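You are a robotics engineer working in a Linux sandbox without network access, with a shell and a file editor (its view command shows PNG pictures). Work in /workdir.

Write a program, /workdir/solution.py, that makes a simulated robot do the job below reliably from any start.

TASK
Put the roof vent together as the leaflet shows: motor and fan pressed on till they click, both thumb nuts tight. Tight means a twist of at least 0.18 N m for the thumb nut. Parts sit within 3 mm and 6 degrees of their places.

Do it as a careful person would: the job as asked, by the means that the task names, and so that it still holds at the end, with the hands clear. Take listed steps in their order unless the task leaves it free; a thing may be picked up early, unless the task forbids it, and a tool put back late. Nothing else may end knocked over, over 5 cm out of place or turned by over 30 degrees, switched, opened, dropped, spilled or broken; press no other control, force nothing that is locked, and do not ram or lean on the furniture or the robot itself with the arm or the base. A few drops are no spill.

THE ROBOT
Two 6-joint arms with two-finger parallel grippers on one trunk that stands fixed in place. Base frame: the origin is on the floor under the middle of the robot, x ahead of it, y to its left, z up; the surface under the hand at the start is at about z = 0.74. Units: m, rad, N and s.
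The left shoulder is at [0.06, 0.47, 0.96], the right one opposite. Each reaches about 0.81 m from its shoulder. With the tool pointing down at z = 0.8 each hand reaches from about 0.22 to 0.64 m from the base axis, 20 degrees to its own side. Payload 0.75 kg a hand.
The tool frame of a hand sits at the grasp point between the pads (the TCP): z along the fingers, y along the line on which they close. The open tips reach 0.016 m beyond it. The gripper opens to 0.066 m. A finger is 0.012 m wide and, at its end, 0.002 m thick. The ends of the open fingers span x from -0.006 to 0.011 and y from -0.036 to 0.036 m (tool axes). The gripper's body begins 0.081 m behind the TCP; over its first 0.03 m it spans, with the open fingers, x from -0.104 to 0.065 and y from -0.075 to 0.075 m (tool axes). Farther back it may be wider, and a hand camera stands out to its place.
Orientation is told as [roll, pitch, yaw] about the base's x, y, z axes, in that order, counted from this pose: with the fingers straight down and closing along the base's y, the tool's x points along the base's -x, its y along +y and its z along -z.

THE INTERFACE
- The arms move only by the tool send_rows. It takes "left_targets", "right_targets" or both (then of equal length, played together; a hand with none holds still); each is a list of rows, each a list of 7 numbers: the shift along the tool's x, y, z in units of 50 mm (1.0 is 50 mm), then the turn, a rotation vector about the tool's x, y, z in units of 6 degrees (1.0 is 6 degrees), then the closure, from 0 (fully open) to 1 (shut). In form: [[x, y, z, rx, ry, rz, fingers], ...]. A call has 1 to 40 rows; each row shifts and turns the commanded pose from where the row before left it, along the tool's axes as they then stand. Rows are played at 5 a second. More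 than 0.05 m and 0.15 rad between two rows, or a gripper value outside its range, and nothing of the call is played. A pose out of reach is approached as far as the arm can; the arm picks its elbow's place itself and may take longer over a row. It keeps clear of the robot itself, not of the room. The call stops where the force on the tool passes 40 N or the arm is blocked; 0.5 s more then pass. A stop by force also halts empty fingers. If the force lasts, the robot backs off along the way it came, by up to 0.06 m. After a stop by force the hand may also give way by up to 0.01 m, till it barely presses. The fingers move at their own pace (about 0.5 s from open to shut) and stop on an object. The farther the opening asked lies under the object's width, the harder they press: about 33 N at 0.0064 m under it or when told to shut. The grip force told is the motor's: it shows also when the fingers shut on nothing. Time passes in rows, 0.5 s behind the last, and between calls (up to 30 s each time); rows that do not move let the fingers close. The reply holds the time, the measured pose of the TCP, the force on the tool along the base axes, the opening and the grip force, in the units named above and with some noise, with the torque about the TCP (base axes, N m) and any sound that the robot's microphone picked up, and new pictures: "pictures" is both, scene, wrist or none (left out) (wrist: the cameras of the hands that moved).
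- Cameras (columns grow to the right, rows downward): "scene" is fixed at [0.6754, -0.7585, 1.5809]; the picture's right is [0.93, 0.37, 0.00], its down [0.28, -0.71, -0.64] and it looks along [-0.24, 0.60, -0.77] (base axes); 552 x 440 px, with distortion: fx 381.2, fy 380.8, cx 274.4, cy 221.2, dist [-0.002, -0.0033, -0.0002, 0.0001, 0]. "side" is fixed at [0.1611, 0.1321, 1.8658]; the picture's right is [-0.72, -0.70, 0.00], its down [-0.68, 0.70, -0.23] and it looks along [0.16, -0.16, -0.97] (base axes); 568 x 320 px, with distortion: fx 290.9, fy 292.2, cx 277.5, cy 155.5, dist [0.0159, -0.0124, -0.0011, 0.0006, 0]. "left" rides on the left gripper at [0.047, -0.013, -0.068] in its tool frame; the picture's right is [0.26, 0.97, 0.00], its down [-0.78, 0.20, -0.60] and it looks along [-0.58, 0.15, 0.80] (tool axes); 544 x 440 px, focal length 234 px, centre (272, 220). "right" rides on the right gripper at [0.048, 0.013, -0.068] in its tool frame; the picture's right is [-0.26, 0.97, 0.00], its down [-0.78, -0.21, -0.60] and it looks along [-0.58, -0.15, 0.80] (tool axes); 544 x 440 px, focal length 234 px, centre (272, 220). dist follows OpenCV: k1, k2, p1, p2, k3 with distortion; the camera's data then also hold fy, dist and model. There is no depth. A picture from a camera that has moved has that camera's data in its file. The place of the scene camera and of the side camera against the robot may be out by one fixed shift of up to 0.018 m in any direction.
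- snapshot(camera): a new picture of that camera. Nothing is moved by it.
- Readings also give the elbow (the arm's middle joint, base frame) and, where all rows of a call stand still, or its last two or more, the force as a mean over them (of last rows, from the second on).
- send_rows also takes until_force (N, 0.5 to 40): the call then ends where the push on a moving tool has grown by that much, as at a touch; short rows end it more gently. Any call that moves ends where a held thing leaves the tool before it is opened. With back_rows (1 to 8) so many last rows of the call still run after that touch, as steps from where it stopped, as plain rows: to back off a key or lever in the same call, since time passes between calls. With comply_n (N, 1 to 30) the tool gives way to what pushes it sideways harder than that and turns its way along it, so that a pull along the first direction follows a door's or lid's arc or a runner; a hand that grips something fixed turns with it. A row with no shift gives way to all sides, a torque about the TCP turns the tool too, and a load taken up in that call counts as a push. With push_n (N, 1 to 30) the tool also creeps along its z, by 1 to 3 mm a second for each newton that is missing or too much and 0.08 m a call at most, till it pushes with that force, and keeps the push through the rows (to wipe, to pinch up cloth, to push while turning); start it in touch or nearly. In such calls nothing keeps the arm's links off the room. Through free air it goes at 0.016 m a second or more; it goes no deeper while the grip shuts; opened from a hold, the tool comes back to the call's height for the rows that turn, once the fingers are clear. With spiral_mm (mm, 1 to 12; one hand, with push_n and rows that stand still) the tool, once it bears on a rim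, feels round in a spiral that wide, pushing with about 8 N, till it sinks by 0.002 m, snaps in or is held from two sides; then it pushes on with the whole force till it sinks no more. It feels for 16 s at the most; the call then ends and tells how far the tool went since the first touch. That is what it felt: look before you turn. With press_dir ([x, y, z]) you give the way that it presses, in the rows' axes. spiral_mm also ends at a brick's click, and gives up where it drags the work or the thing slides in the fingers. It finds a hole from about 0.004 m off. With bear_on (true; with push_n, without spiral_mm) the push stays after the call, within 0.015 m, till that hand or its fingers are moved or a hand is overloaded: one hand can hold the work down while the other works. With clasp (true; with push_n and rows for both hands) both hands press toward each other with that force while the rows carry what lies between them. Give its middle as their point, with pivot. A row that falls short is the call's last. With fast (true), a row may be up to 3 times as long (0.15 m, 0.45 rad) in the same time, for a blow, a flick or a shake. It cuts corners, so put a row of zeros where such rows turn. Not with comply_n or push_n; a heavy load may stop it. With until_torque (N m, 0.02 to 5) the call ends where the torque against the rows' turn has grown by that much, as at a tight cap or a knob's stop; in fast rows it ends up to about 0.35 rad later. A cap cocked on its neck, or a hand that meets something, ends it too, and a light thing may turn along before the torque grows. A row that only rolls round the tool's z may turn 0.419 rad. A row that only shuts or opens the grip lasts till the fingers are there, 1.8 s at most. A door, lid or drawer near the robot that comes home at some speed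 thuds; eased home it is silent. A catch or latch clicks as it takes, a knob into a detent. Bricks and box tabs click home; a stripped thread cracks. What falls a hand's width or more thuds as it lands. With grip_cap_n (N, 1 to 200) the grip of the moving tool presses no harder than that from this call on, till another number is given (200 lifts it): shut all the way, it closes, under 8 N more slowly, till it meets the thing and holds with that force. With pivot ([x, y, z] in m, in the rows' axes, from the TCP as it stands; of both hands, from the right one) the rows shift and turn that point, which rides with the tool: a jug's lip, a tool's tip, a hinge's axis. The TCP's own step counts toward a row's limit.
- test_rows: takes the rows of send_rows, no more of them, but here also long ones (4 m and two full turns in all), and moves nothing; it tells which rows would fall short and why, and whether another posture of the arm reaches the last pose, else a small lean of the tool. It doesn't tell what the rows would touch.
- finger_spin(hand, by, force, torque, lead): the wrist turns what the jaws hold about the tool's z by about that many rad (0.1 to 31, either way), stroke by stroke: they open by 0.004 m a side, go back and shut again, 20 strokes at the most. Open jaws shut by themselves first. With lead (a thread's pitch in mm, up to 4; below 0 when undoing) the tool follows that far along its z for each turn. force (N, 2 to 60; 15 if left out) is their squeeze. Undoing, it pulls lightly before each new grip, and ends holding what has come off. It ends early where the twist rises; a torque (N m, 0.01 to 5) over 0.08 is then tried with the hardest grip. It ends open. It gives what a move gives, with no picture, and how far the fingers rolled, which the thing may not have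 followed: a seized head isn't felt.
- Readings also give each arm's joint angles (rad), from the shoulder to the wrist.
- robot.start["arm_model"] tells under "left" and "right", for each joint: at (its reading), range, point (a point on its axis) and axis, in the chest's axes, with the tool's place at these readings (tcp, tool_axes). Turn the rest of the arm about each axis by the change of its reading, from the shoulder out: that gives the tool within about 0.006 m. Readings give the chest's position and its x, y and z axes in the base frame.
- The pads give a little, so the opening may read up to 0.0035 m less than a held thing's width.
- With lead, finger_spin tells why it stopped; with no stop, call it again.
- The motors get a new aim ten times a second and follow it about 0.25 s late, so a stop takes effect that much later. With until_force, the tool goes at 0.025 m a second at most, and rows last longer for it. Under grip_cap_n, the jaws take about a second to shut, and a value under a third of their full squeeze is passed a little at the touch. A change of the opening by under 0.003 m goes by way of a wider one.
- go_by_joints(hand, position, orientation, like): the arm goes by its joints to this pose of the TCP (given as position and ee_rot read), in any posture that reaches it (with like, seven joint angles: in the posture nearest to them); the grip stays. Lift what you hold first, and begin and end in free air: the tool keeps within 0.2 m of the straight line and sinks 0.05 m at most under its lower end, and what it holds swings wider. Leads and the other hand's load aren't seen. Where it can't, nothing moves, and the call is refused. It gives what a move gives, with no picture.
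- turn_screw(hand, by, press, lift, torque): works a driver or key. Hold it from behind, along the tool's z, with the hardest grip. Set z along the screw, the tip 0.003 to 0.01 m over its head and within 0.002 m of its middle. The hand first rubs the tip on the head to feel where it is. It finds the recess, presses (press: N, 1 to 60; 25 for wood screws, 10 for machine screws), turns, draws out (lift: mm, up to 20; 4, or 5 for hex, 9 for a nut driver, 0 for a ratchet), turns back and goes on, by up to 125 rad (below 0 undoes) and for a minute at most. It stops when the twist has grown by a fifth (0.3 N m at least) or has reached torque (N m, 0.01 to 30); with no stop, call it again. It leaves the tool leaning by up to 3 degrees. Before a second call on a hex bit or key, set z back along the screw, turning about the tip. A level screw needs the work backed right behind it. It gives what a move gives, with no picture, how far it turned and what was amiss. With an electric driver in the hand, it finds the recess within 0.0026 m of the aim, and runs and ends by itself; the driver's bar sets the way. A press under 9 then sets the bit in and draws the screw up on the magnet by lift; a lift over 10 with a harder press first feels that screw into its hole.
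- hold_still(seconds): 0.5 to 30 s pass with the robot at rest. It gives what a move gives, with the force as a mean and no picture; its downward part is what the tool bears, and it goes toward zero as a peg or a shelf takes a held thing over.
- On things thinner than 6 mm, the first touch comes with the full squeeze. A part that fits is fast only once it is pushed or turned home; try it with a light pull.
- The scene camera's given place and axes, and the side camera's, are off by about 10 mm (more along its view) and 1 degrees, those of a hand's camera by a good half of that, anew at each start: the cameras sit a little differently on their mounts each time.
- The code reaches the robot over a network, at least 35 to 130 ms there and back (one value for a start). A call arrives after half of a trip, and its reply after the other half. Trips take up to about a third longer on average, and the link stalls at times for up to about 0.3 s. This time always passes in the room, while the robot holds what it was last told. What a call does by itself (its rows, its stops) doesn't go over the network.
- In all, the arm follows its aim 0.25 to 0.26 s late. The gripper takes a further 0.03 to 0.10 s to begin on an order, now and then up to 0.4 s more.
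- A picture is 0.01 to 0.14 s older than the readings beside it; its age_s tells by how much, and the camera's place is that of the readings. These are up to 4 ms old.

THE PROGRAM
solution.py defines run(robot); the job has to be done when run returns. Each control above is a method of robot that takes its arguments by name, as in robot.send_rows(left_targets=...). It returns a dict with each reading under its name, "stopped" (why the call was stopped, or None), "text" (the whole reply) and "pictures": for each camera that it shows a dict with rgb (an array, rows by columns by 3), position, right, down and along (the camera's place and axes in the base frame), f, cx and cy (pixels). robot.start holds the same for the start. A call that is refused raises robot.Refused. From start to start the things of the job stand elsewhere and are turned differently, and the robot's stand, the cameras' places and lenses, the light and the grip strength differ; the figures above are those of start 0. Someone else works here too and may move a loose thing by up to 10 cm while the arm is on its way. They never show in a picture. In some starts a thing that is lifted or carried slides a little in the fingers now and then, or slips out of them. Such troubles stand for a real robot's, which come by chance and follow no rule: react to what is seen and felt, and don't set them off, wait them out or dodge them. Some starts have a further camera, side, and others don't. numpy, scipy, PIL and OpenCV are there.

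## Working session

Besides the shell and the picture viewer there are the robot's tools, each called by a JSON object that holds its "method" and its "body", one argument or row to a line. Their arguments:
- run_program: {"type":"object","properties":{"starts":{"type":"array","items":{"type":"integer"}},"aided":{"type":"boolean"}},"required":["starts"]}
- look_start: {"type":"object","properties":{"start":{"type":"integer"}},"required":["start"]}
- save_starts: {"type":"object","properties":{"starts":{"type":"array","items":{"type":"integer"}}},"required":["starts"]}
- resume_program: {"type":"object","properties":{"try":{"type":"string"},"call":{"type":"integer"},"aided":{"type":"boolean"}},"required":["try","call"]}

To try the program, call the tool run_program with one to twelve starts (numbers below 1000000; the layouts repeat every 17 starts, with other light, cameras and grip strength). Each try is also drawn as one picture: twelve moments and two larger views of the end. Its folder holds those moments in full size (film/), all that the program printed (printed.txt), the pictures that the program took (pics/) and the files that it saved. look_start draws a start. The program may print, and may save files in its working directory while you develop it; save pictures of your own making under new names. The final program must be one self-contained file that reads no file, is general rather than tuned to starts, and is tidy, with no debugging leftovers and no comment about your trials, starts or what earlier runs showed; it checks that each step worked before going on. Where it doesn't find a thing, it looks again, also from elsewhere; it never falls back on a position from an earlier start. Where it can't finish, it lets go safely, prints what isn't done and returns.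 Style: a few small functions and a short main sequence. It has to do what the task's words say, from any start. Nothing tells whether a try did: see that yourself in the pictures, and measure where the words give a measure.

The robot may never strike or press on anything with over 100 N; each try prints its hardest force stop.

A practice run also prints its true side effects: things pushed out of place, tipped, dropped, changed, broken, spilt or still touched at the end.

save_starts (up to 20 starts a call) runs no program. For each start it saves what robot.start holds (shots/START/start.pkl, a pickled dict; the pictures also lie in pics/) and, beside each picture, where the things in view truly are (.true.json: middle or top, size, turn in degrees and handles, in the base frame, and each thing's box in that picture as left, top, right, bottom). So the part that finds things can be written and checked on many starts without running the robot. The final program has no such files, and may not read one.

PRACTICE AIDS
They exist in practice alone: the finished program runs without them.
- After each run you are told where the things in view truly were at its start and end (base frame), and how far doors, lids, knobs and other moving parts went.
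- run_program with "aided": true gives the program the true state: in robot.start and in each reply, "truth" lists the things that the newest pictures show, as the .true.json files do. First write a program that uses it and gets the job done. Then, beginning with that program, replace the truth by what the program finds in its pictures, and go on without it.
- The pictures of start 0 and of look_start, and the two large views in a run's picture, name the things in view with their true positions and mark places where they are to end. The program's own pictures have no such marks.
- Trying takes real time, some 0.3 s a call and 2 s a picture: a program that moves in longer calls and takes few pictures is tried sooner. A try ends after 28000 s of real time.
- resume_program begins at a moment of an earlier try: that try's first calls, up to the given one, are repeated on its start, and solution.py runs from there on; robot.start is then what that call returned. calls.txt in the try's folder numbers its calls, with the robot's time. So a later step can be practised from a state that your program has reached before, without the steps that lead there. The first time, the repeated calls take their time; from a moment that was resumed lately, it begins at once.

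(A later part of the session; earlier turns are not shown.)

```bash
cd /workdir && ls && cat mk.sh fin.sh && wc -l src/*.py && cat src/a_model.py
```

```text
__pycache__
dev
fin.sh
final_036.py
mk.sh
pics
runs
shots
solution.py
src
src_031
src_033
src_035
src_036
src_old
start0
view
#!/bin/bash
# mk.sh dev/xN.py : build an experiment
cd /workdir; cat src/a_model.py src/b_view.py src/c_arm.py src/d_job.py src/z_dev.py $1 > solution.py; python3 -m py_compile solution.py
#!/bin/bash
# the final program: no harness, no DEV lines
cd /workdir; cat src/a_model.py src/b_view.py src/c_arm.py src/d_job.py | sed -E "/# DEV$/d" > solution.py; python3 -m py_compile solution.py
  326 src/a_model.py
  203 src/b_view.py
  169 src/c_arm.py
  546 src/d_job.py
   56 src/z_dev.py
 1300 total
"""Puts the roof vent together with two arms, guided by the hand cameras."""
import collections
import contextlib
import itertools
import re
import types

import cv2
import numpy as np
from scipy.spatial.transform import Rotation

inv, norm = np.linalg.inv, np.linalg.norm
MM, DEG = 0.001, np.pi / 180
TABLE = 0.74
STUD = 0.082

# Each part is a stack of tubes: (offset, bore, radius, bottom, top) in mm, and the edges that show:
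# t and b are the top and bottom rims, i and j those of the bore, s the sides.
TUBES = {
    'base': [(0, 59.7, 100, 0, 6.8, 't'), (0, 59.75, 63.9, 3.5, 35.1, 'tij'), (0, 0, 12, 3.5, 34.5, 't'),
             (-82, 0, 9.5, 7, 49.8, 'ts'), (82, 0, 9.5, 7, 49.8, 'ts'),
             (-82, 0, 3, 50, 109, 's'), (82, 0, 3, 50, 109, 's')],
    'dome': [(0, 0, 105.9, 0, 12, 'tb'), (0, 0, 45, 12, 28, ''), (0, 0, 13.65, 28, 49, 't'),
             (-82, 0, 3.6, 12, 14.9, 't'), (82, 0, 3.6, 12, 14.9, 't')],
    'screen': [(0, 51.5, 57.1, 0, 3.9, 'tbi'), (0, 12.3, 51.5, 0, 3, ''), (0, 12.3, 16.7, 4, 18, 'tis')],
    'motor': [(0, 0, 17.7, 0, 7, 'tb'), (0, 0, 17.7, 7, 27.2, 'ts'), (0, 0, 16, 27.2, 29.9, 't'),
              (0, 0, 2.4, 30, 41, 's')],
    'fan': [(0, 0, 10.2, 12, 25.5, 'ts')],
    'spacer': [(0, 4, 9.25, 0, 40, 'tibs')],
    'nut': [(0, 2.9, 13.3, 5, 15, 'tib')],
}
# Corners of one fan blade, and of one finger in the tool frame, counted from its pad (mm).
BLADE = np.array([[9.7, -3.9, 0.5], [50.3, -17.2, 1], [53.8, 0, 6.5], [50.3, 17.2, 11.5], [9.7, 3.9, 10]])
FINGER = np.array([[8, 1.9, 16.9], [13.5, 13.7, -10], [8, 0.1, 16.9], [-1.7, 0.1, 16.9], [-18.5, 4.6, -30],
                   [-29, 7.5, -60], [17, 5, -30], [17, 21, -26]])
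KNUCKLE = np.array([[16, 5, -24], [16, 19, -24], [25, 7, -42], [26, 25, -42], [25, 8, -55], [21, 35, -58],
                    [-29, 8, -60]])
# How a part looks from above: colour, at which height, between which radii, and where the table begins (mm).
LOOKS = {'base': ('white', 7, 68, 96, 106), 'dome': ('white', 12, 0, 100, 114), 'screen': ('dark', 3, 18, 53, 62),
         'motor': ('grey', 28, 0, 14, 40), 'fan': ('blue', 8, 0, 25, 60), 'spacer': ('dark', 20, 0, 7, 30),
         'nut': ('dark', 11, 0, 10, 20)}
# The turn after which a part that is not round looks the same again.
PERIOD = {'base': 180 * DEG, 'dome': 180 * DEG, 'fan': 72 * DEG}
# The parts in the leaflet's order.
KINDS = ('base', 'screen', 'motor', 'fan', 'spacer', 'spacer', 'dome', 'nut', 'nut')


class Trouble(Exception):
    """A step did not work."""


class Lost(Trouble):
    """A part is not where it was."""

    def __init__(self, part):
        super().__init__('the %s is not where it was' % part.kind)
        self.part = part


# ---------------------------------------------------------------- poses

def pose(position=(0, 0, 0), turn=(0, 0, 0)):
    matrix = np.eye(4)
    matrix[:3, :3] = cv2.Rodrigues(np.array(turn, float))[0]
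    matrix[:3, 3] = position
    return matrix


def placed(matrix, position):
    """The same orientation at another position."""
    return pose(position - matrix[:3, 3]) @ matrix


def turn_of(matrix):
    return Rotation.from_matrix(matrix[:3, :3]).as_rotvec()


def apply(matrix, points):
    return points @ matrix[:3, :3].T + matrix[:3, 3]


def adjoint(matrix):
    """Turns a small shift and turn of a frame into a twist about the origin."""
    axes = matrix[:3, :3]
    return np.block([[axes, np.cross(matrix[:3, 3], axes.T).T], [np.zeros((3, 3)), axes]])


def on_table(xy, yaw=0.0):
    return pose((*xy, TABLE), (0, 0, yaw))


def up(height):
    return pose((0, 0, height))


def yaw_of(matrix):
    return np.arctan2(matrix[1, 0], matrix[0, 0])


def wrapped(angle, period=2 * np.pi):
    return (angle + period / 2) % period - period / 2


def gap_to_line(xy, start, end):
    way = end - start
    return norm(xy - start - way * np.clip((xy - start) @ way / (way @ way + 1e-12), 0, 1))


def circle(radius, count):
    angle = np.linspace(0, 2 * np.pi, count, endpoint=False)
    return np.c_[radius * np.cos(angle), radius * np.sin(angle), np.zeros(count)]


def segment(start, end, count):
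    """Points along a straight edge, each with the edge's direction."""
    share = np.linspace(0, 1, count + 2)[1:-1, None]
    return np.c_[start + share * (end - start), np.tile((end - start) / norm(end - start), (count, 1))]


# ---------------------------------------------------------------- what the robot believes

class Belief:
    """The frames of the arms and parts, with one covariance of all their errors."""

    def __init__(self, size):
        self.frames = []
        self.cov = np.eye(6 * size)

    def nudge(self, step):
        for frame in self.frames:
            frame.nudge(step[frame.cols])

    def copy(self):
        return self.cov.copy(), [dict(vars(frame)) for frame in self.frames]

    def restore(self, copy):
        self.cov = copy[0]
        for frame, values in zip(self.frames, copy[1]):
            vars(frame).update(values)


class Frame:
    """A pose that rides on a parent frame and has six uncertain numbers."""

    def __init__(self, belief, parent, local, spread):
        self.belief, self.cols = belief, np.arange(6) + 6 * len(belief.frames)
        belief.frames.append(self)
        self.reset(parent, local, spread)

    def reset(self, parent, local, spread):
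        self.parent, self.local = parent, local
        self.belief.cov[self.cols] = self.belief.cov[:, self.cols] = 0
        self.loosen(spread)

    def loosen(self, spread):
        self.belief.cov[self.cols, self.cols] += np.square(spread)

    def pose(self):
        return self.parent.pose() @ self.local if self.parent else self.local

    def twists(self):
        return adjoint(self.pose())

    def motion(self):
        """How the frame moves with each uncertain number of the belief."""
        motion = self.parent.motion() if self.parent else np.zeros((6, len(self.belief.cov)))
        motion[:, self.cols] = self.twists()
        return motion

    def nudge(self, step):
        self.local = self.local @ pose(step[:3], step[3:])

    def attach(self, parent, spread):
        """Hands the frame over to another parent without moving it."""
        where, change = self.pose(), np.eye(len(self.belief.cov))
        change[self.cols] = inv(adjoint(where)) @ (self.motion() - parent.motion())
        self.belief.cov = change @ self.belief.cov @ change.T
        self.parent, self.local = parent, inv(parent.pose()) @ where
        self.loosen(spread)


class Hand(Frame):
    """The tool frame of an arm; its uncertain numbers are the offsets of the six joints."""

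    def __init__(self, belief, model, chest):
        turning = [0, 1, 3, 4, 5, 6]
        origin = np.array(model['point'][1])
        self.mounting = pose(chest + origin)
        self.axes = [np.array(model['axis'][j]) / norm(model['axis'][j]) for j in turning]
        self.points = np.array(model['point'])[turning] - origin
        self.zero = np.array(model['at'])[turning]
        self.tool = pose(model['tcp'] - origin, turn_of(np.transpose(model['tool_axes'])))
        self.joints, self.offsets, self.opening = self.zero.copy(), np.zeros(6), 0.0
        shoulder = Frame(belief, None, self.mounting, [6 * MM] * 3 + [0.4 * DEG] * 3)
        super().__init__(belief, shoulder, self.tool, [2.5 * DEG] * 6)
        self.fingers = [Finger(self, side) for side in (-1, 1)]

    def chain(self, joints):
        """The tool's pose and the joints' twists in the shoulder's frame."""
        link, twists = np.eye(4), []
        for axis, point, angle in zip(self.axes, self.points, joints - self.zero):
            along = link[:3, :3] @ axis
            twists.append(np.r_[np.cross(apply(link, point), along), along])
            link = link @ pose(point, axis * angle) @ pose(-point)
        return link @ self.tool, np.transpose(twists)

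    def solve(self, goal, joints):
        """The joint angles, near the given ones, that put the tool at a pose in the shoulder's frame."""
        for _ in range(40):
            tool, twists = self.chain(joints)
            miss = inv(tool) @ goal
            miss, moves = np.r_[miss[:3, 3], turn_of(miss)], adjoint(inv(tool)) @ twists
            if norm(miss) < 1e-6:
                break
            step = np.linalg.solve(moves.T @ moves + 1e-6 * np.eye(6), moves.T @ miss)
            joints = joints + step / max(1, np.abs(step).max() / 0.3)
        return joints

    def twists(self):
        return adjoint(self.parent.pose()) @ self.chain(self.joints + self.offsets)[1]

    def nudge(self, step):
        self.offsets = self.offsets + step
        self.local = self.chain(self.joints + self.offsets)[0]


class Finger:
    """One finger of a hand, as its camera sees it."""

    def __init__(self, hand, side):
        self.hand, self.side, self.pose, self.motion = hand, side, hand.pose, hand.motion

    def plates(self):
        return [(piece * MM + [0, self.hand.opening / 2, 0]) * [1, self.side, 1] for piece in (FINGER, KNUCKLE)]

    def edges(self, eye):
        corner = self.plates()[0]
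        return np.vstack([segment(corner[a], corner[b], count) for a, b, count in ((0, 1, 14), (2, 3, 6), (3, 4, 20))])


class Part(Frame):
    """One part of the vent; its frame is in the middle of its underside."""

    def __init__(self, belief, kind):
        super().__init__(belief, None, np.eye(4), [1] * 6)
        self.kind, self.known, self.looks, self.origin = kind, False, LOOKS[kind], None
        self.wobble = 0.05 * DEG if kind == 'nut' else 0.7 * DEG  # how far one picture may change its tilt in the hand
        self.own, self.fitted = [(*np.multiply(tube[:5], MM), tube[5]) for tube in TUBES[kind]], []

    @property
    def tubes(self):
        return self.own + [(x + dx, bore, radius, bottom + dz, top + dz, shown)
                           for part in self.fitted for dx, _, dz in [part.local[:3, 3]]
                           for x, bore, radius, bottom, top, shown in part.bulk]

    @property
    def bulk(self):
        return self.tubes + [(0, 0, 54 * MM, 0, 12 * MM, '')] * (self.kind == 'fan')

    @property
    def radius(self):
        return max(tube[2] for tube in self.bulk)

    @property
    def height(self):
        return max(tube[4] for tube in self.bulk)

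    def rims(self, where):
        """Points round the tops and bottoms of the part's tubes if it has that pose."""
        return apply(where, np.vstack([circle(radius, 8 + int(radius / (2 * MM))) + [x, 0, z]
                                       for x, _, radius, *ends, _ in self.bulk for z in ends]))

    @property
    def xy(self):
        return self.pose()[:2, 3]

    @property
    def yaw(self):
        return yaw_of(self.pose())

    def stand(self, xy, yaw=None):
        """Takes the part to stand upright on the table near this place."""
        self.reset(None, on_table(xy, self.yaw if yaw is None else yaw),
                   [20 * MM, 20 * MM, 0.1 * MM, 0.05 * DEG, 0.05 * DEG, 10 * DEG])
        self.known = True

    def absorb(self, part):
        """From now on the fitted part is seen as a piece of this one."""
        part.known = False
        self.fitted.append(part)
        if part.kind == 'dome':
            self.looks = ('white', part.looks[1] + part.local[2, 3] / MM, *part.looks[2:])

    def plates(self):
        count = 5 if self.kind == 'fan' else 0
        return [apply(pose(turn=(0, 0, 72 * DEG * k)), BLADE * MM) for k in range(count)]

    def edges(self, eye):
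        """Points on the edges that may show from the eye, each with the edge's direction."""
        edges = [segment(a, b, 6) for blade in self.plates() for a, b in zip(blade, blade[1:])]
        for x, bore, radius, bottom, top, shown in self.tubes:
            rims = {'t': (radius, top), 'b': (radius, bottom), 'i': (bore, top), 'j': (bore, bottom)}
            for size, z in [rims[key] for key in shown if key in rims]:
                ring = circle(1, int(np.clip(size / MM * 2.5, 12, 120)))
                edges.append(np.c_[size * ring + [x, 0, z], np.cross([0, 0, 1], ring)])
            away = np.hypot(eye[0] - x, eye[1])
            for side in (-1, 1) if 's' in shown and away > radius else ():
                angle = np.arctan2(eye[1], eye[0] - x) + side * np.arccos(radius / away)
                foot = np.array([x + radius * np.cos(angle), radius * np.sin(angle), bottom])
                edges.append(segment(foot, foot + [0, 0, top - bottom], int((top - bottom) / (3.5 * MM))))
        return np.vstack(edges)

    def hides(self, where, points, eye):
        """Which points lie behind this part if it has that pose, seen from the eye."""
        own, skin = inv(where), 0.1 * MM
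        points = apply(own, points)
        ray, hidden = apply(own, eye) - points, np.zeros(len(points), bool)
        for x, bore, radius, bottom, top, _ in self.tubes:
            ends = (np.array([[bottom + skin], [top - skin]]) - points[:, 2]) / (ray[:, 2] + 1e-12)
            first, last = np.clip(np.sort(ends, axis=0), 0, 1)
            start, way = points[:, :2] - [x, 0], ray[:, :2]
            nearest = np.clip(-(start * way).sum(1) / ((way * way).sum(1) + 1e-12), first, last)
            at_first, at_last, at_nearest = (norm(start + way * t[:, None], axis=1) for t in (first, last, nearest))
            hidden |= (last > first) & (at_nearest < radius - skin) & (np.maximum(at_first, at_last) > bore + skin)
        return hidden
```

```bash
cd /workdir && cat src/b_view.py
```

```text
# ---------------------------------------------------------------- seeing

# How well a pose suits a picture: as a mean over the edges in sight, and as their sum beyond chance.
Sighting = collections.namedtuple('Sighting', 'pose score evidence')
# The farthest that an outline is shifted over a picture, in pixels.
BORDER = 80


class View:
    """One picture of a hand camera, and the fitting of the belief to it."""

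    def __init__(self, shot, camera, parts):
        self.camera, self.fingers, self.parts = camera, camera.parent.fingers, parts
        self.focus, self.centre = shot['f'], np.array([shot['cx'], shot['cy']]) - 0.5
        rgb = cv2.GaussianBlur(np.asarray(shot['rgb'], np.float32), (0, 0), 0.7) + 1
        self.size = np.array(rgb.shape[1::-1])
        greenness = rgb[..., 1] / np.sqrt(rgb[..., 0] * rgb[..., 2])
        green = (greenness > 1.18) & (rgb[..., 1] > rgb[..., 2]) & (rgb[..., 1] > 40)
        self.rgb = rgb * 90 / (np.median(rgb[green][:, 1]) if green.mean() > 0.01 else 90)
        self.table = np.median(self.rgb[green], axis=0) if green.mean() > 0.01 else np.array([66, 90, 66])
        across, down = (cv2.Sobel(self.rgb, -1, *order) / 8 for order in ((1, 0), (0, 1)))
        slopes = np.array([np.minimum(norm(across * np.cos(a) + down * np.sin(a), axis=2), 12) / 12
                           for a in np.arange(8) * np.pi / 8], np.float32)
        self.slopes = np.array([np.pad(cv2.GaussianBlur(cv2.dilate(slope, np.ones((3, 3))), (0, 0), 1.2), BORDER)
                                for slope in slopes - 0.7 * np.roll(slopes, 4, axis=0)])

    def keep(self):
        """Makes the view last when the hand moves on, with the edges of the fingers and known parts taken out."""
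        slopes = self.slopes[:, BORDER:-BORDER, BORDER:-BORDER]
        slopes[:, self.cover(self.fingers)] = 0
        for part in [part for part in self.parts if part.known]:
            _, pixels, normals = self.outline(part, part.pose())
            for (u, v), k in zip(np.int32(pixels + 0.5), self.bins(normals)):
                slopes[np.arange(k - 1, k + 2) % 8, v - 3:v + 4, u - 3:u + 4] = 0
        self.camera, self.fingers = types.SimpleNamespace(pose=self.camera.pose().copy), []
        return self

    @staticmethod
    def bins(normals):
        return np.int32(np.round(np.arctan2(normals[:, 1], normals[:, 0]) * 8 / np.pi)) % 8

    def project(self, points):
        points = apply(inv(self.camera.pose()), points)
        return points[:, :2] / np.maximum(points[:, 2:], 0.005) * self.focus + self.centre

    def cover(self, frames):
        """The pixels that fingers or fan blades cover."""
        mask = np.zeros(self.size[::-1], np.uint8)
        for frame in frames:
            for plate in frame.plates():
                corners = self.project(apply(frame.pose(), plate))
                cv2.fillConvexPoly(mask, cv2.convexHull(np.int32(np.round(corners))), 1)
        return cv2.dilate(mask, np.ones((7, 7))) > 0

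    def outline(self, thing, where):
        """The edge points that are in sight if the thing has that pose, their pixels and the edges' normals."""
        eye = self.camera.pose()[:3, 3]
        edges = thing.edges(apply(inv(where), eye))
        points = apply(where, edges[:, :3])
        pixels = self.project(points)
        along = self.project(points + edges[:, 3:] @ where[:3, :3].T * 1e-4) - pixels
        normals = np.c_[-along[:, 1], along[:, 0]] / (norm(along, axis=1)[:, None] + 1e-12)
        seen = ((pixels > 4) & (pixels < self.size - 5)).all(axis=1)
        if thing in self.parts:
            others = [part for part in self.parts if part.known and part is not thing]
            seen[seen] = ~self.cover(self.fingers + others)[tuple(np.int32(pixels[seen, ::-1] + 0.5).T)]
            for part in [thing] + others:
                seen[seen] = ~part.hides(where if part is thing else part.pose(), points[seen], eye)
        return points[seen], pixels[seen], normals[seen]

    def match(self, thing, where, reach):
        """Where, up to reach pixels from that pose, the thing suits the picture best."""
        points, pixels, normals = self.outline(thing, where)
        if not len(points):
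            return Sighting(where, 0, 0)
        scores = np.zeros((2 * reach + 1, 2 * reach + 1))
        for (u, v), k in zip(np.int32(pixels + 0.5) + BORDER - reach, self.bins(normals)):
            scores += self.slopes[k, v:v + 2 * reach + 1, u:u + 2 * reach + 1]
        shift = np.array(np.unravel_index(scores.argmax(), scores.shape)[::-1]) - reach
        axes = (np.eye(3) if thing in self.parts else where[:3, :3])[:, :2]
        rates = [(self.project(points + axis * MM) - pixels).mean(axis=0) for axis in axes.T]
        slide = axes @ np.linalg.lstsq(np.transpose(rates), shift, rcond=0.01)[0] * MM
        return Sighting(pose(slide) @ where, scores.max() / (len(points) + 8), scores.max() - 0.3 * len(points))

    def find_fingers(self, reach):
        return {finger: self.match(finger, finger.pose(), reach).pose for finger in self.fingers}

    def search(self, part, where, reach, turn=np.pi):
        """Like match, but a part that is not round is also tried turned by up to that angle."""
        seen, turn = self.match(part, where, reach), min(turn, PERIOD.get(part.kind, 0) / 2)
        for limit, step, reach in ((turn * (turn > 10 * DEG), 3 * DEG, 14), (min(turn, 10 * DEG), DEG, 2)):
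            tries = {angle: self.match(part, seen.pose @ pose(turn=(0, 0, angle)), reach if limit else 2)
                     for angle in np.linspace(-limit, limit, 1 + 2 * round(limit / step))}
            seen = tries[max(tries, key=lambda angle: tries[angle].evidence - 1.5 * abs(angle) / (limit + DEG))]
        return seen

    def search_hand(self, part):
        """Like search, for a part that may have slid or tilted between the fingers."""
        hand, kept = part.parent.pose(), self.search(part, part.pose(), 6, 10 * DEG)
        tries = [self.match(part, up(-slide) @ hand @ pose(PAD, (0, tilt, 0)) @ pose(-PAD) @ part.local, 10)
                 for slide in np.arange(-3, 10, 3) * MM for tilt in np.arange(-9, 10, 3) * DEG]
        moved = self.search(part, max(tries, key=lambda seen: seen.score).pose, 2, 10 * DEG)
        return moved if moved.score > kept.score + 0.04 else kept

    def seek(self, pixels, normals, width):
        """How far the nearest strong edge lies from each pixel along its normal, and whether there is one."""
        steps = np.arange(-width - 1, width + 1.01, 0.5)
        grid = np.float32(pixels[:, None] + steps[:, None] * normals[:, None])
        profile = cv2.remap(self.rgb, grid, None, cv2.INTER_LINEAR, borderMode=cv2.BORDER_REPLICATE)
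        slope = norm(profile[:, 2:] - profile[:, :-2], axis=2)
        before, middle, after, steps = slope[:, :-2], slope[:, 1:-1], slope[:, 2:], steps[2:-2]
        merit = np.sqrt(middle) * (middle >= before) * (middle > after) * np.exp(-(steps / width) ** 2)
        best = np.arange(len(pixels)), merit.argmax(axis=1)
        bend = np.minimum(before[best] - 2 * middle[best] + after[best], -1e-6)
        return steps[best[1]] + 0.25 * (before[best] - after[best]) / bend, (merit[best] > 0) & (middle[best] > 5)

    def pull(self, thing, width, seen=None):
        """What the picture's edges, or else the pose it was seen in, ask of the belief about the thing."""
        points, pixels, normals = self.outline(thing, thing.pose() if seen is None else seen)
        if not len(points):
            return 0, 0
        if seen is None:
            gaps, found = self.seek(pixels, normals, width)
            weights = found / (1 + (gaps / max(width / 5, 0.35)) ** 2) / max(width / 2, 1) ** 2
        else:
            goals, points = pixels, apply(thing.pose() @ inv(seen), points)
            pixels = self.project(points)
            gaps, weights = ((goals - pixels) * normals).sum(1), np.full(len(points), 1 / width ** 2)
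        camera = self.camera.pose()
        depth = apply(inv(camera), points)[:, 2:]
        lever = np.c_[normals * self.focus, -((pixels - self.centre) * normals).sum(1)] / depth @ camera[:3, :3].T
        rows = np.c_[lever, np.cross(points, lever)] @ (thing.motion() - self.camera.motion())
        return rows.T @ (rows * weights[:, None]), rows.T @ (weights * gaps)

    def fit(self, sightings):
        """Corrects the belief until the things, from the poses they were seen in, lie on the picture's edges."""
        belief, camera = self.camera.belief, self.camera.pose()
        prior, total = inv(belief.cov), np.zeros(len(belief.cov))
        for k, width in enumerate((8, 8, 5, 4, 3, 2, 2, 1.5, 1.5)):
            moved = self.camera.pose() @ inv(camera)
            pulls = [self.pull(thing, width, moved @ seen if k < 2 else None) for thing, seen in sightings.items()]
            information = prior + sum(pull[0] for pull in pulls)
            step = np.linalg.solve(information, sum(pull[1] for pull in pulls) - prior @ total)
            belief.nudge(step)
            total += step
        cov = inv(information)
        belief.cov = (cov + cov.T) / 2

    def colours(self):
        red, green, blue = np.moveaxis(self.rgb / self.table, 2, 0)
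        bluish = blue > 1.9 * red
        grey = ~bluish & ((green < 0.87 * np.sqrt(red * blue)) | (green < 0.4))
        return {'table': ~grey & ~bluish, 'blue': bluish, 'grey': grey & (green > 0.5),
                'white': grey & (green > 1.15), 'dark': grey & (green < 1.2)}

    def spots(self, part):
        """Places on the table whose colours would suit the part, the best first."""
        colour, z, inner, outer, beyond = part.looks
        x, y = np.meshgrid(np.arange(0.1, 0.9, 2 * MM), np.arange(-0.8, 0.8, 2 * MM))
        pixels = self.project(np.c_[x.ravel(), y.ravel(), np.full(x.size, TABLE + z * MM)])
        pixels, free, colours = np.float32(pixels).reshape(*x.shape, 2), ~self.cover(self.fingers), self.colours()
        radii = np.hypot(*np.mgrid[-beyond - 10:beyond + 11:2, -beyond - 10:beyond + 11:2])
        shares = []
        for name, low, high in ((colour, inner, outer), ('table', beyond, beyond + 10)):
            ring = np.float32((radii >= low) & (radii <= high))
            plane = cv2.remap(np.float32(free * (colours[name] - 0.25)), pixels, None, cv2.INTER_LINEAR)
            shares.append(cv2.filter2D(plane, -1, ring / ring.sum(), borderType=cv2.BORDER_CONSTANT) / 0.75)
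        score = cv2.GaussianBlur(np.maximum(shares[0], 0) * np.maximum(shares[1], 0), (0, 0), 1.5)
        peaks = (score > 0.2) & (score == cv2.dilate(score, np.ones((21, 21))))
        return np.c_[x[peaks], y[peaks], score[peaks]][np.argsort(-score[peaks])]


def hunt(views, part, xy, ground):
    """The pose, at any tilt and at most as high as it can lie on the ground near xy, that suits all views best."""
    def rate(where):
        sunk = max(TABLE - 2 * MM - part.rims(where)[:, 2].min(), 0)
        return sum(view.match(part, where, 0).evidence for view in views) - sunk / MM * 5

    def turned(where, shift, turn):
        return pose(shift) @ where @ pose(middle, turn) @ pose(-middle)

    chance, middle = np.random.default_rng(0), np.array([0, 0, part.height / 2])
    squat, tries = part.radius > part.height, []
    for view in views * 200:
        tilt = min(chance.uniform(0, 45 if squat else 130), 90) * DEG
        where = pose(xy.tolist() + [0], (0, 0, chance.uniform(0, 360 * DEG))) @ pose(turn=(0, tilt, 0))
        where = where @ pose(turn=(0, 0, chance.uniform(0, 360 * DEG))) @ pose(-middle)
        where = up(TABLE + (ground - TABLE) * chance.random() ** 3 - part.rims(where)[:, 2].min()) @ where
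        tries.append((view.match(part, where, BORDER), view.camera.pose()[:3, 3]))
    poses = []
    for seen, eye in sorted(tries, key=lambda one: -one[0].evidence)[:30]:
        ray = eye - apply(seen.pose, middle)
        poses.append(max((pose(ray / ray[2] * rise) @ seen.pose for rise in np.arange(-30, 61, 6) * MM), key=rate))
    rated = [(rate(where), where) for where in poses]
    for spread in 0.8 ** np.arange(12):
        rated = sorted(rated, key=lambda one: -one[0])[:int(2 + 10 * spread)]
        for k, (merit, where) in enumerate(rated):
            for _ in range(14):
                size = spread * chance.random(6).round()
                other = turned(where, *np.split(chance.normal(0, size * np.repeat([3 * MM, 12 * DEG], 3)), 2))
                rated[k] = merit, where = max((merit, where), (rate(other), other), key=lambda one: one[0])
    return max(rated, key=lambda one: one[0])[1]
```

```bash
cd /workdir && cat src/c_arm.py
```

```text
# ---------------------------------------------------------------- moving

DOWN = np.diag([-1.0, 1, -1, 1])
WRIST, PAD = np.array([0, 0, -0.2]), np.array([3, 0, 11]) * MM
REACH, SAG, STIFFNESS = 0.582, 8 * MM, 240
# For each joint: the least step for which it is led through its slack, and half of that slack.
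SLACK = np.array([[0.025, np.inf, np.inf, np.inf, np.inf, 0.15], [0.2, 0, 0, 0, 0, 0.3]]) * DEG


class Arm:
    """One arm with its hand and camera. Goals are true poses; the aim is what the robot was told."""

    def __init__(self, robot, side, belief):
        self.robot, self.side, self.sign = robot, side, 1 if side == 'left' else -1
        self.hand = Hand(belief, robot.start['arm_model'][side], np.array(robot.start['chest position']))
        self.shoulder, self.sounds, self.idle = self.hand.mounting[:3, 3], [], []
        self.spin = np.sign(self.hand.axes[5] @ self.hand.tool[:3, 2])
        self.note(robot.start)
        shot = robot.start['pictures'][side]
        camera = pose(shot['position'], turn_of(np.transpose([shot['right'], shot['down'], shot['along']])))
        self.camera = Frame(belief, self.hand, inv(self.reading) @ camera, [5 * MM] * 3 + [0.6 * DEG] * 3)
        self.aim, self.closure, self.doubt, self.adrift = self.reading, 0.0, 1.0, False
        self.rest = self.tool(np.array([0.27, 0.48 * self.sign, 1.0]))

    def note(self, reply):
        """Takes over the readings of a reply."""
        hand, side = self.hand, self.side
        turn = Rotation.from_euler('xyz', reply[side + '_ee_rot']).as_rotvec()
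        self.reply, self.reading = reply, pose(reply[side + '_position'], turn) @ DOWN
        self.push, self.twist = reply[side + '_force'][2], -self.reading[:3, 2] @ reply[side + '_ft_torque']
        self.sounds += re.findall('snap|click|pop|crack', str(reply.get('heard')))
        hand.joints = hand.solve(inv(hand.mounting) @ self.reading, np.delete(reply[side + '_joint angles'], 2))
        hand.opening = reply[side + '_grip_width']
        hand.nudge(np.zeros(6))

    def snapshot(self):
        self.play([self.aim], pictures='wrist')
        return self.reply['pictures'][self.side]

    def heading(self, point):
        return np.arctan2(point[1] - self.shoulder[1], point[0] - self.shoulder[0])

    def tool(self, point, lean=0.0, swing=0.0, twist=0.0):
        """The tool at a point: leaning away from the shoulder, swung about the vertical, twisted about its axis."""
        return (pose(point, (0, 0, self.heading(point) + swing)) @ pose(turn=(0, -lean, 0))
                @ pose(turn=(0, 0, twist)) @ DOWN)

    def stretch(self, goal):
        """The share of the arm's reach that a pose takes."""
        return norm(apply(goal, WRIST) - self.hand.parent.pose()[:3, 3]) / REACH

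    def within_reach(self, goal):
        """The pose, drawn level toward the shoulder as far as the arm's length demands."""
        arm = apply(goal, WRIST) - self.hand.parent.pose()[:3, 3]
        excess = 1 - np.sqrt((1.025 * REACH) ** 2 - arm[2] ** 2) / norm(arm[:2])
        return pose(-max(excess, 0) * arm * [1, 1, 0]) @ goal

    def joints_for(self, goal):
        """The joint readings at which the tool truly has that pose."""
        hand = self.hand
        start = hand.joints + [0, 0, 0, 0, 0, self.spin * turn_of(inv(hand.pose()) @ goal)[2]]
        return wrapped(hand.solve(inv(hand.parent.pose()) @ goal, start) - hand.offsets)

    def aimed_joints(self):
        return self.hand.solve(inv(self.hand.mounting) @ self.aim, self.hand.joints)

    def aim_at(self, joints):
        return self.hand.mounting @ self.hand.chain(joints)[0]

    def rows(self, aims):
        steps = [inv(before) @ after for before, after in zip([self.aim] + aims, aims)]
        return [np.r_[step[:3, 3] / 0.05, turn_of(step) / (6 * DEG), self.closure].tolist() for step in steps]

    def can_take(self, goal):
        """Whether the arm gets down to that pose with its wrist bent and clear of the robot's body."""
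        joints = self.joints_for(pose((-8 * MM, 0, -5 * MM)) @ goal)
        if joints[4] < 0.2 or abs(joints[3]) > 1.5 or abs(joints[5]) > 2.9:
            return False
        aims = [self.aim_at(self.joints_for(self.within_reach(up(0.15) @ goal))), self.aim_at(joints)]
        return 'body' not in self.robot.test_rows(**{self.side + '_targets': self.rows(aims)})['text']

    def play(self, aims, **options):
        """Sends the rows that lead through these aims; tells whether they ran out without the torque growing."""
        for first in range(0, len(aims), 40):
            batch = aims[first:first + 40]
            self.note(self.robot.send_rows(**{self.side + '_targets': self.rows(batch)}, **options))
            self.aim, stopped = batch[-1], self.reply['stopped']
            if stopped or 'out of reach' in self.reply['text']:
                self.aim, self.adrift = self.reading, True
                if 'torque grew' not in str(stopped):
                    raise Trouble(stopped or 'a pose is out of reach')
                return False
        return True

    def move(self, goal, speed=0.2):
        """Goes along a straight line to the goal, with the tool turning as the joints would turn it."""
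        first, last = self.aimed_joints(), self.joints_for(self.within_reach(up(SAG) @ goal))
        begin, end = self.aim, self.aim_at(last)
        way = (end - begin)[:3, 3]
        turn = max(norm(turn_of(inv(begin) @ end)), np.abs(last - first)[[3, 5]].sum() / 1.5)
        count = int(max(norm(way) * 5 / speed, turn / 0.09)) + 1
        self.play([placed(self.aim_at(first + share * (last - first)), begin[:3, 3] + share * way)
                   for share in np.arange(1, count + 1) / count])

    def steer(self, goal, point, drop):
        """One short step down and toward the goal, with the joints led through their slack."""
        hand, here = self.hand, self.hand.pose()
        turn = turn_of(goal @ inv(here))
        turn[:2] *= 0.5 * (norm(turn[:2]) > 0.8 * DEG)
        at = apply(here, point)
        miss = np.clip(apply(goal, point) - at, -15 * MM, 15 * MM)
        wanted = np.r_[0.65 * miss[:2], -drop, 0.1 * np.clip(turn, -2.5 * DEG, 2.5 * DEG)]
        moves = np.diag([1, 1, 1, 0.1, 0.1, 0.1]) @ adjoint(pose(-at)) @ hand.twists()
        step = np.linalg.solve(moves.T @ moves + 1.5e-4 * np.eye(6), moves.T @ wanted)
        lead = wrapped(self.aimed_joints() - hand.joints)
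        lead = np.where((abs(step) > SLACK[0]) & (lead * np.sign(step) < SLACK[1]), SLACK[1] * np.sign(step), lead)
        self.play([self.aim_at(hand.joints + step + lead)])

    def aim_with(self, force):
        """The aim at which the soft joints make the tool exert that much more force."""
        tool, twists = self.hand.chain(self.hand.joints)
        return self.aim_at(self.aimed_joints() + twists.T @ np.r_[force, np.cross(tool[:3, 3], force)] / STIFFNESS)

    def relax(self):
        """Takes out the strain that friction holds in the joints, so that the hand only rests lightly downward."""
        self.play([self.aim_with(np.add(self.reply[self.side + '_force'], [0, 0, -1.5]))])

    def press(self, force):
        """Pushes straight down with that force and lets up."""
        aims = [self.aim_with([0, 0, -part]) for part in np.linspace(0, force, 9)]
        self.play(aims + aims[-1:] * 2)
        note('  pressed', force, self.reply[self.side + '_force'], self.reply[self.side + '_ft_torque'], (self.reading[:3, 3] / MM).round(1), self.sounds)  # DEV
        self.play(aims[::-2])

    def wiggle(self, radius):
        """Leads the hand once round a level circle about its aim."""
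        ring = circle(radius, 10)
        self.play([pose(point) @ self.aim for point in (*ring, ring[0], np.zeros(3))])

    def roll(self, angle, rate, **options):
        """Turns the hand about the line through the middle of its pads."""
        count = int(abs(angle) / rate) + 1
        return self.play([self.aim @ pose(PAD, (0, 0, angle * k / count)) @ pose(-PAD) for k in range(1, count + 1)],
                         **options)

    def jump(self, aim):
        """Goes by the joints, which also makes the aim known exactly."""
        like = np.insert(self.hand.joints, 2, 0).tolist() if self.adrift else None
        turn = Rotation.from_matrix((aim @ DOWN)[:3, :3]).as_euler('xyz').tolist()
        with contextlib.suppress(self.robot.Refused):
            self.note(self.robot.go_by_joints(hand=self.side, position=aim[:3, 3].tolist(), orientation=turn,
                                              **({'like': like} if like else {})))
            self.aim, self.adrift = aim, False

    def rise(self, height):
        """Goes straight up, at first in short steps that keep the hand from swerving."""
        start = self.hand.pose()
        for _ in range(10):
            if self.hand.pose()[2, 3] < start[2, 3] + 0.018:
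                self.steer(start, PAD, -5 * MM)
        self.move(up(height) @ start, 0.1)
        if self.adrift:
            self.jump(self.aim)

    def grip(self, opening):
        self.closure = float(np.clip(1 - opening / 0.066, 0, 1))
        self.play([self.aim] * 2)
```

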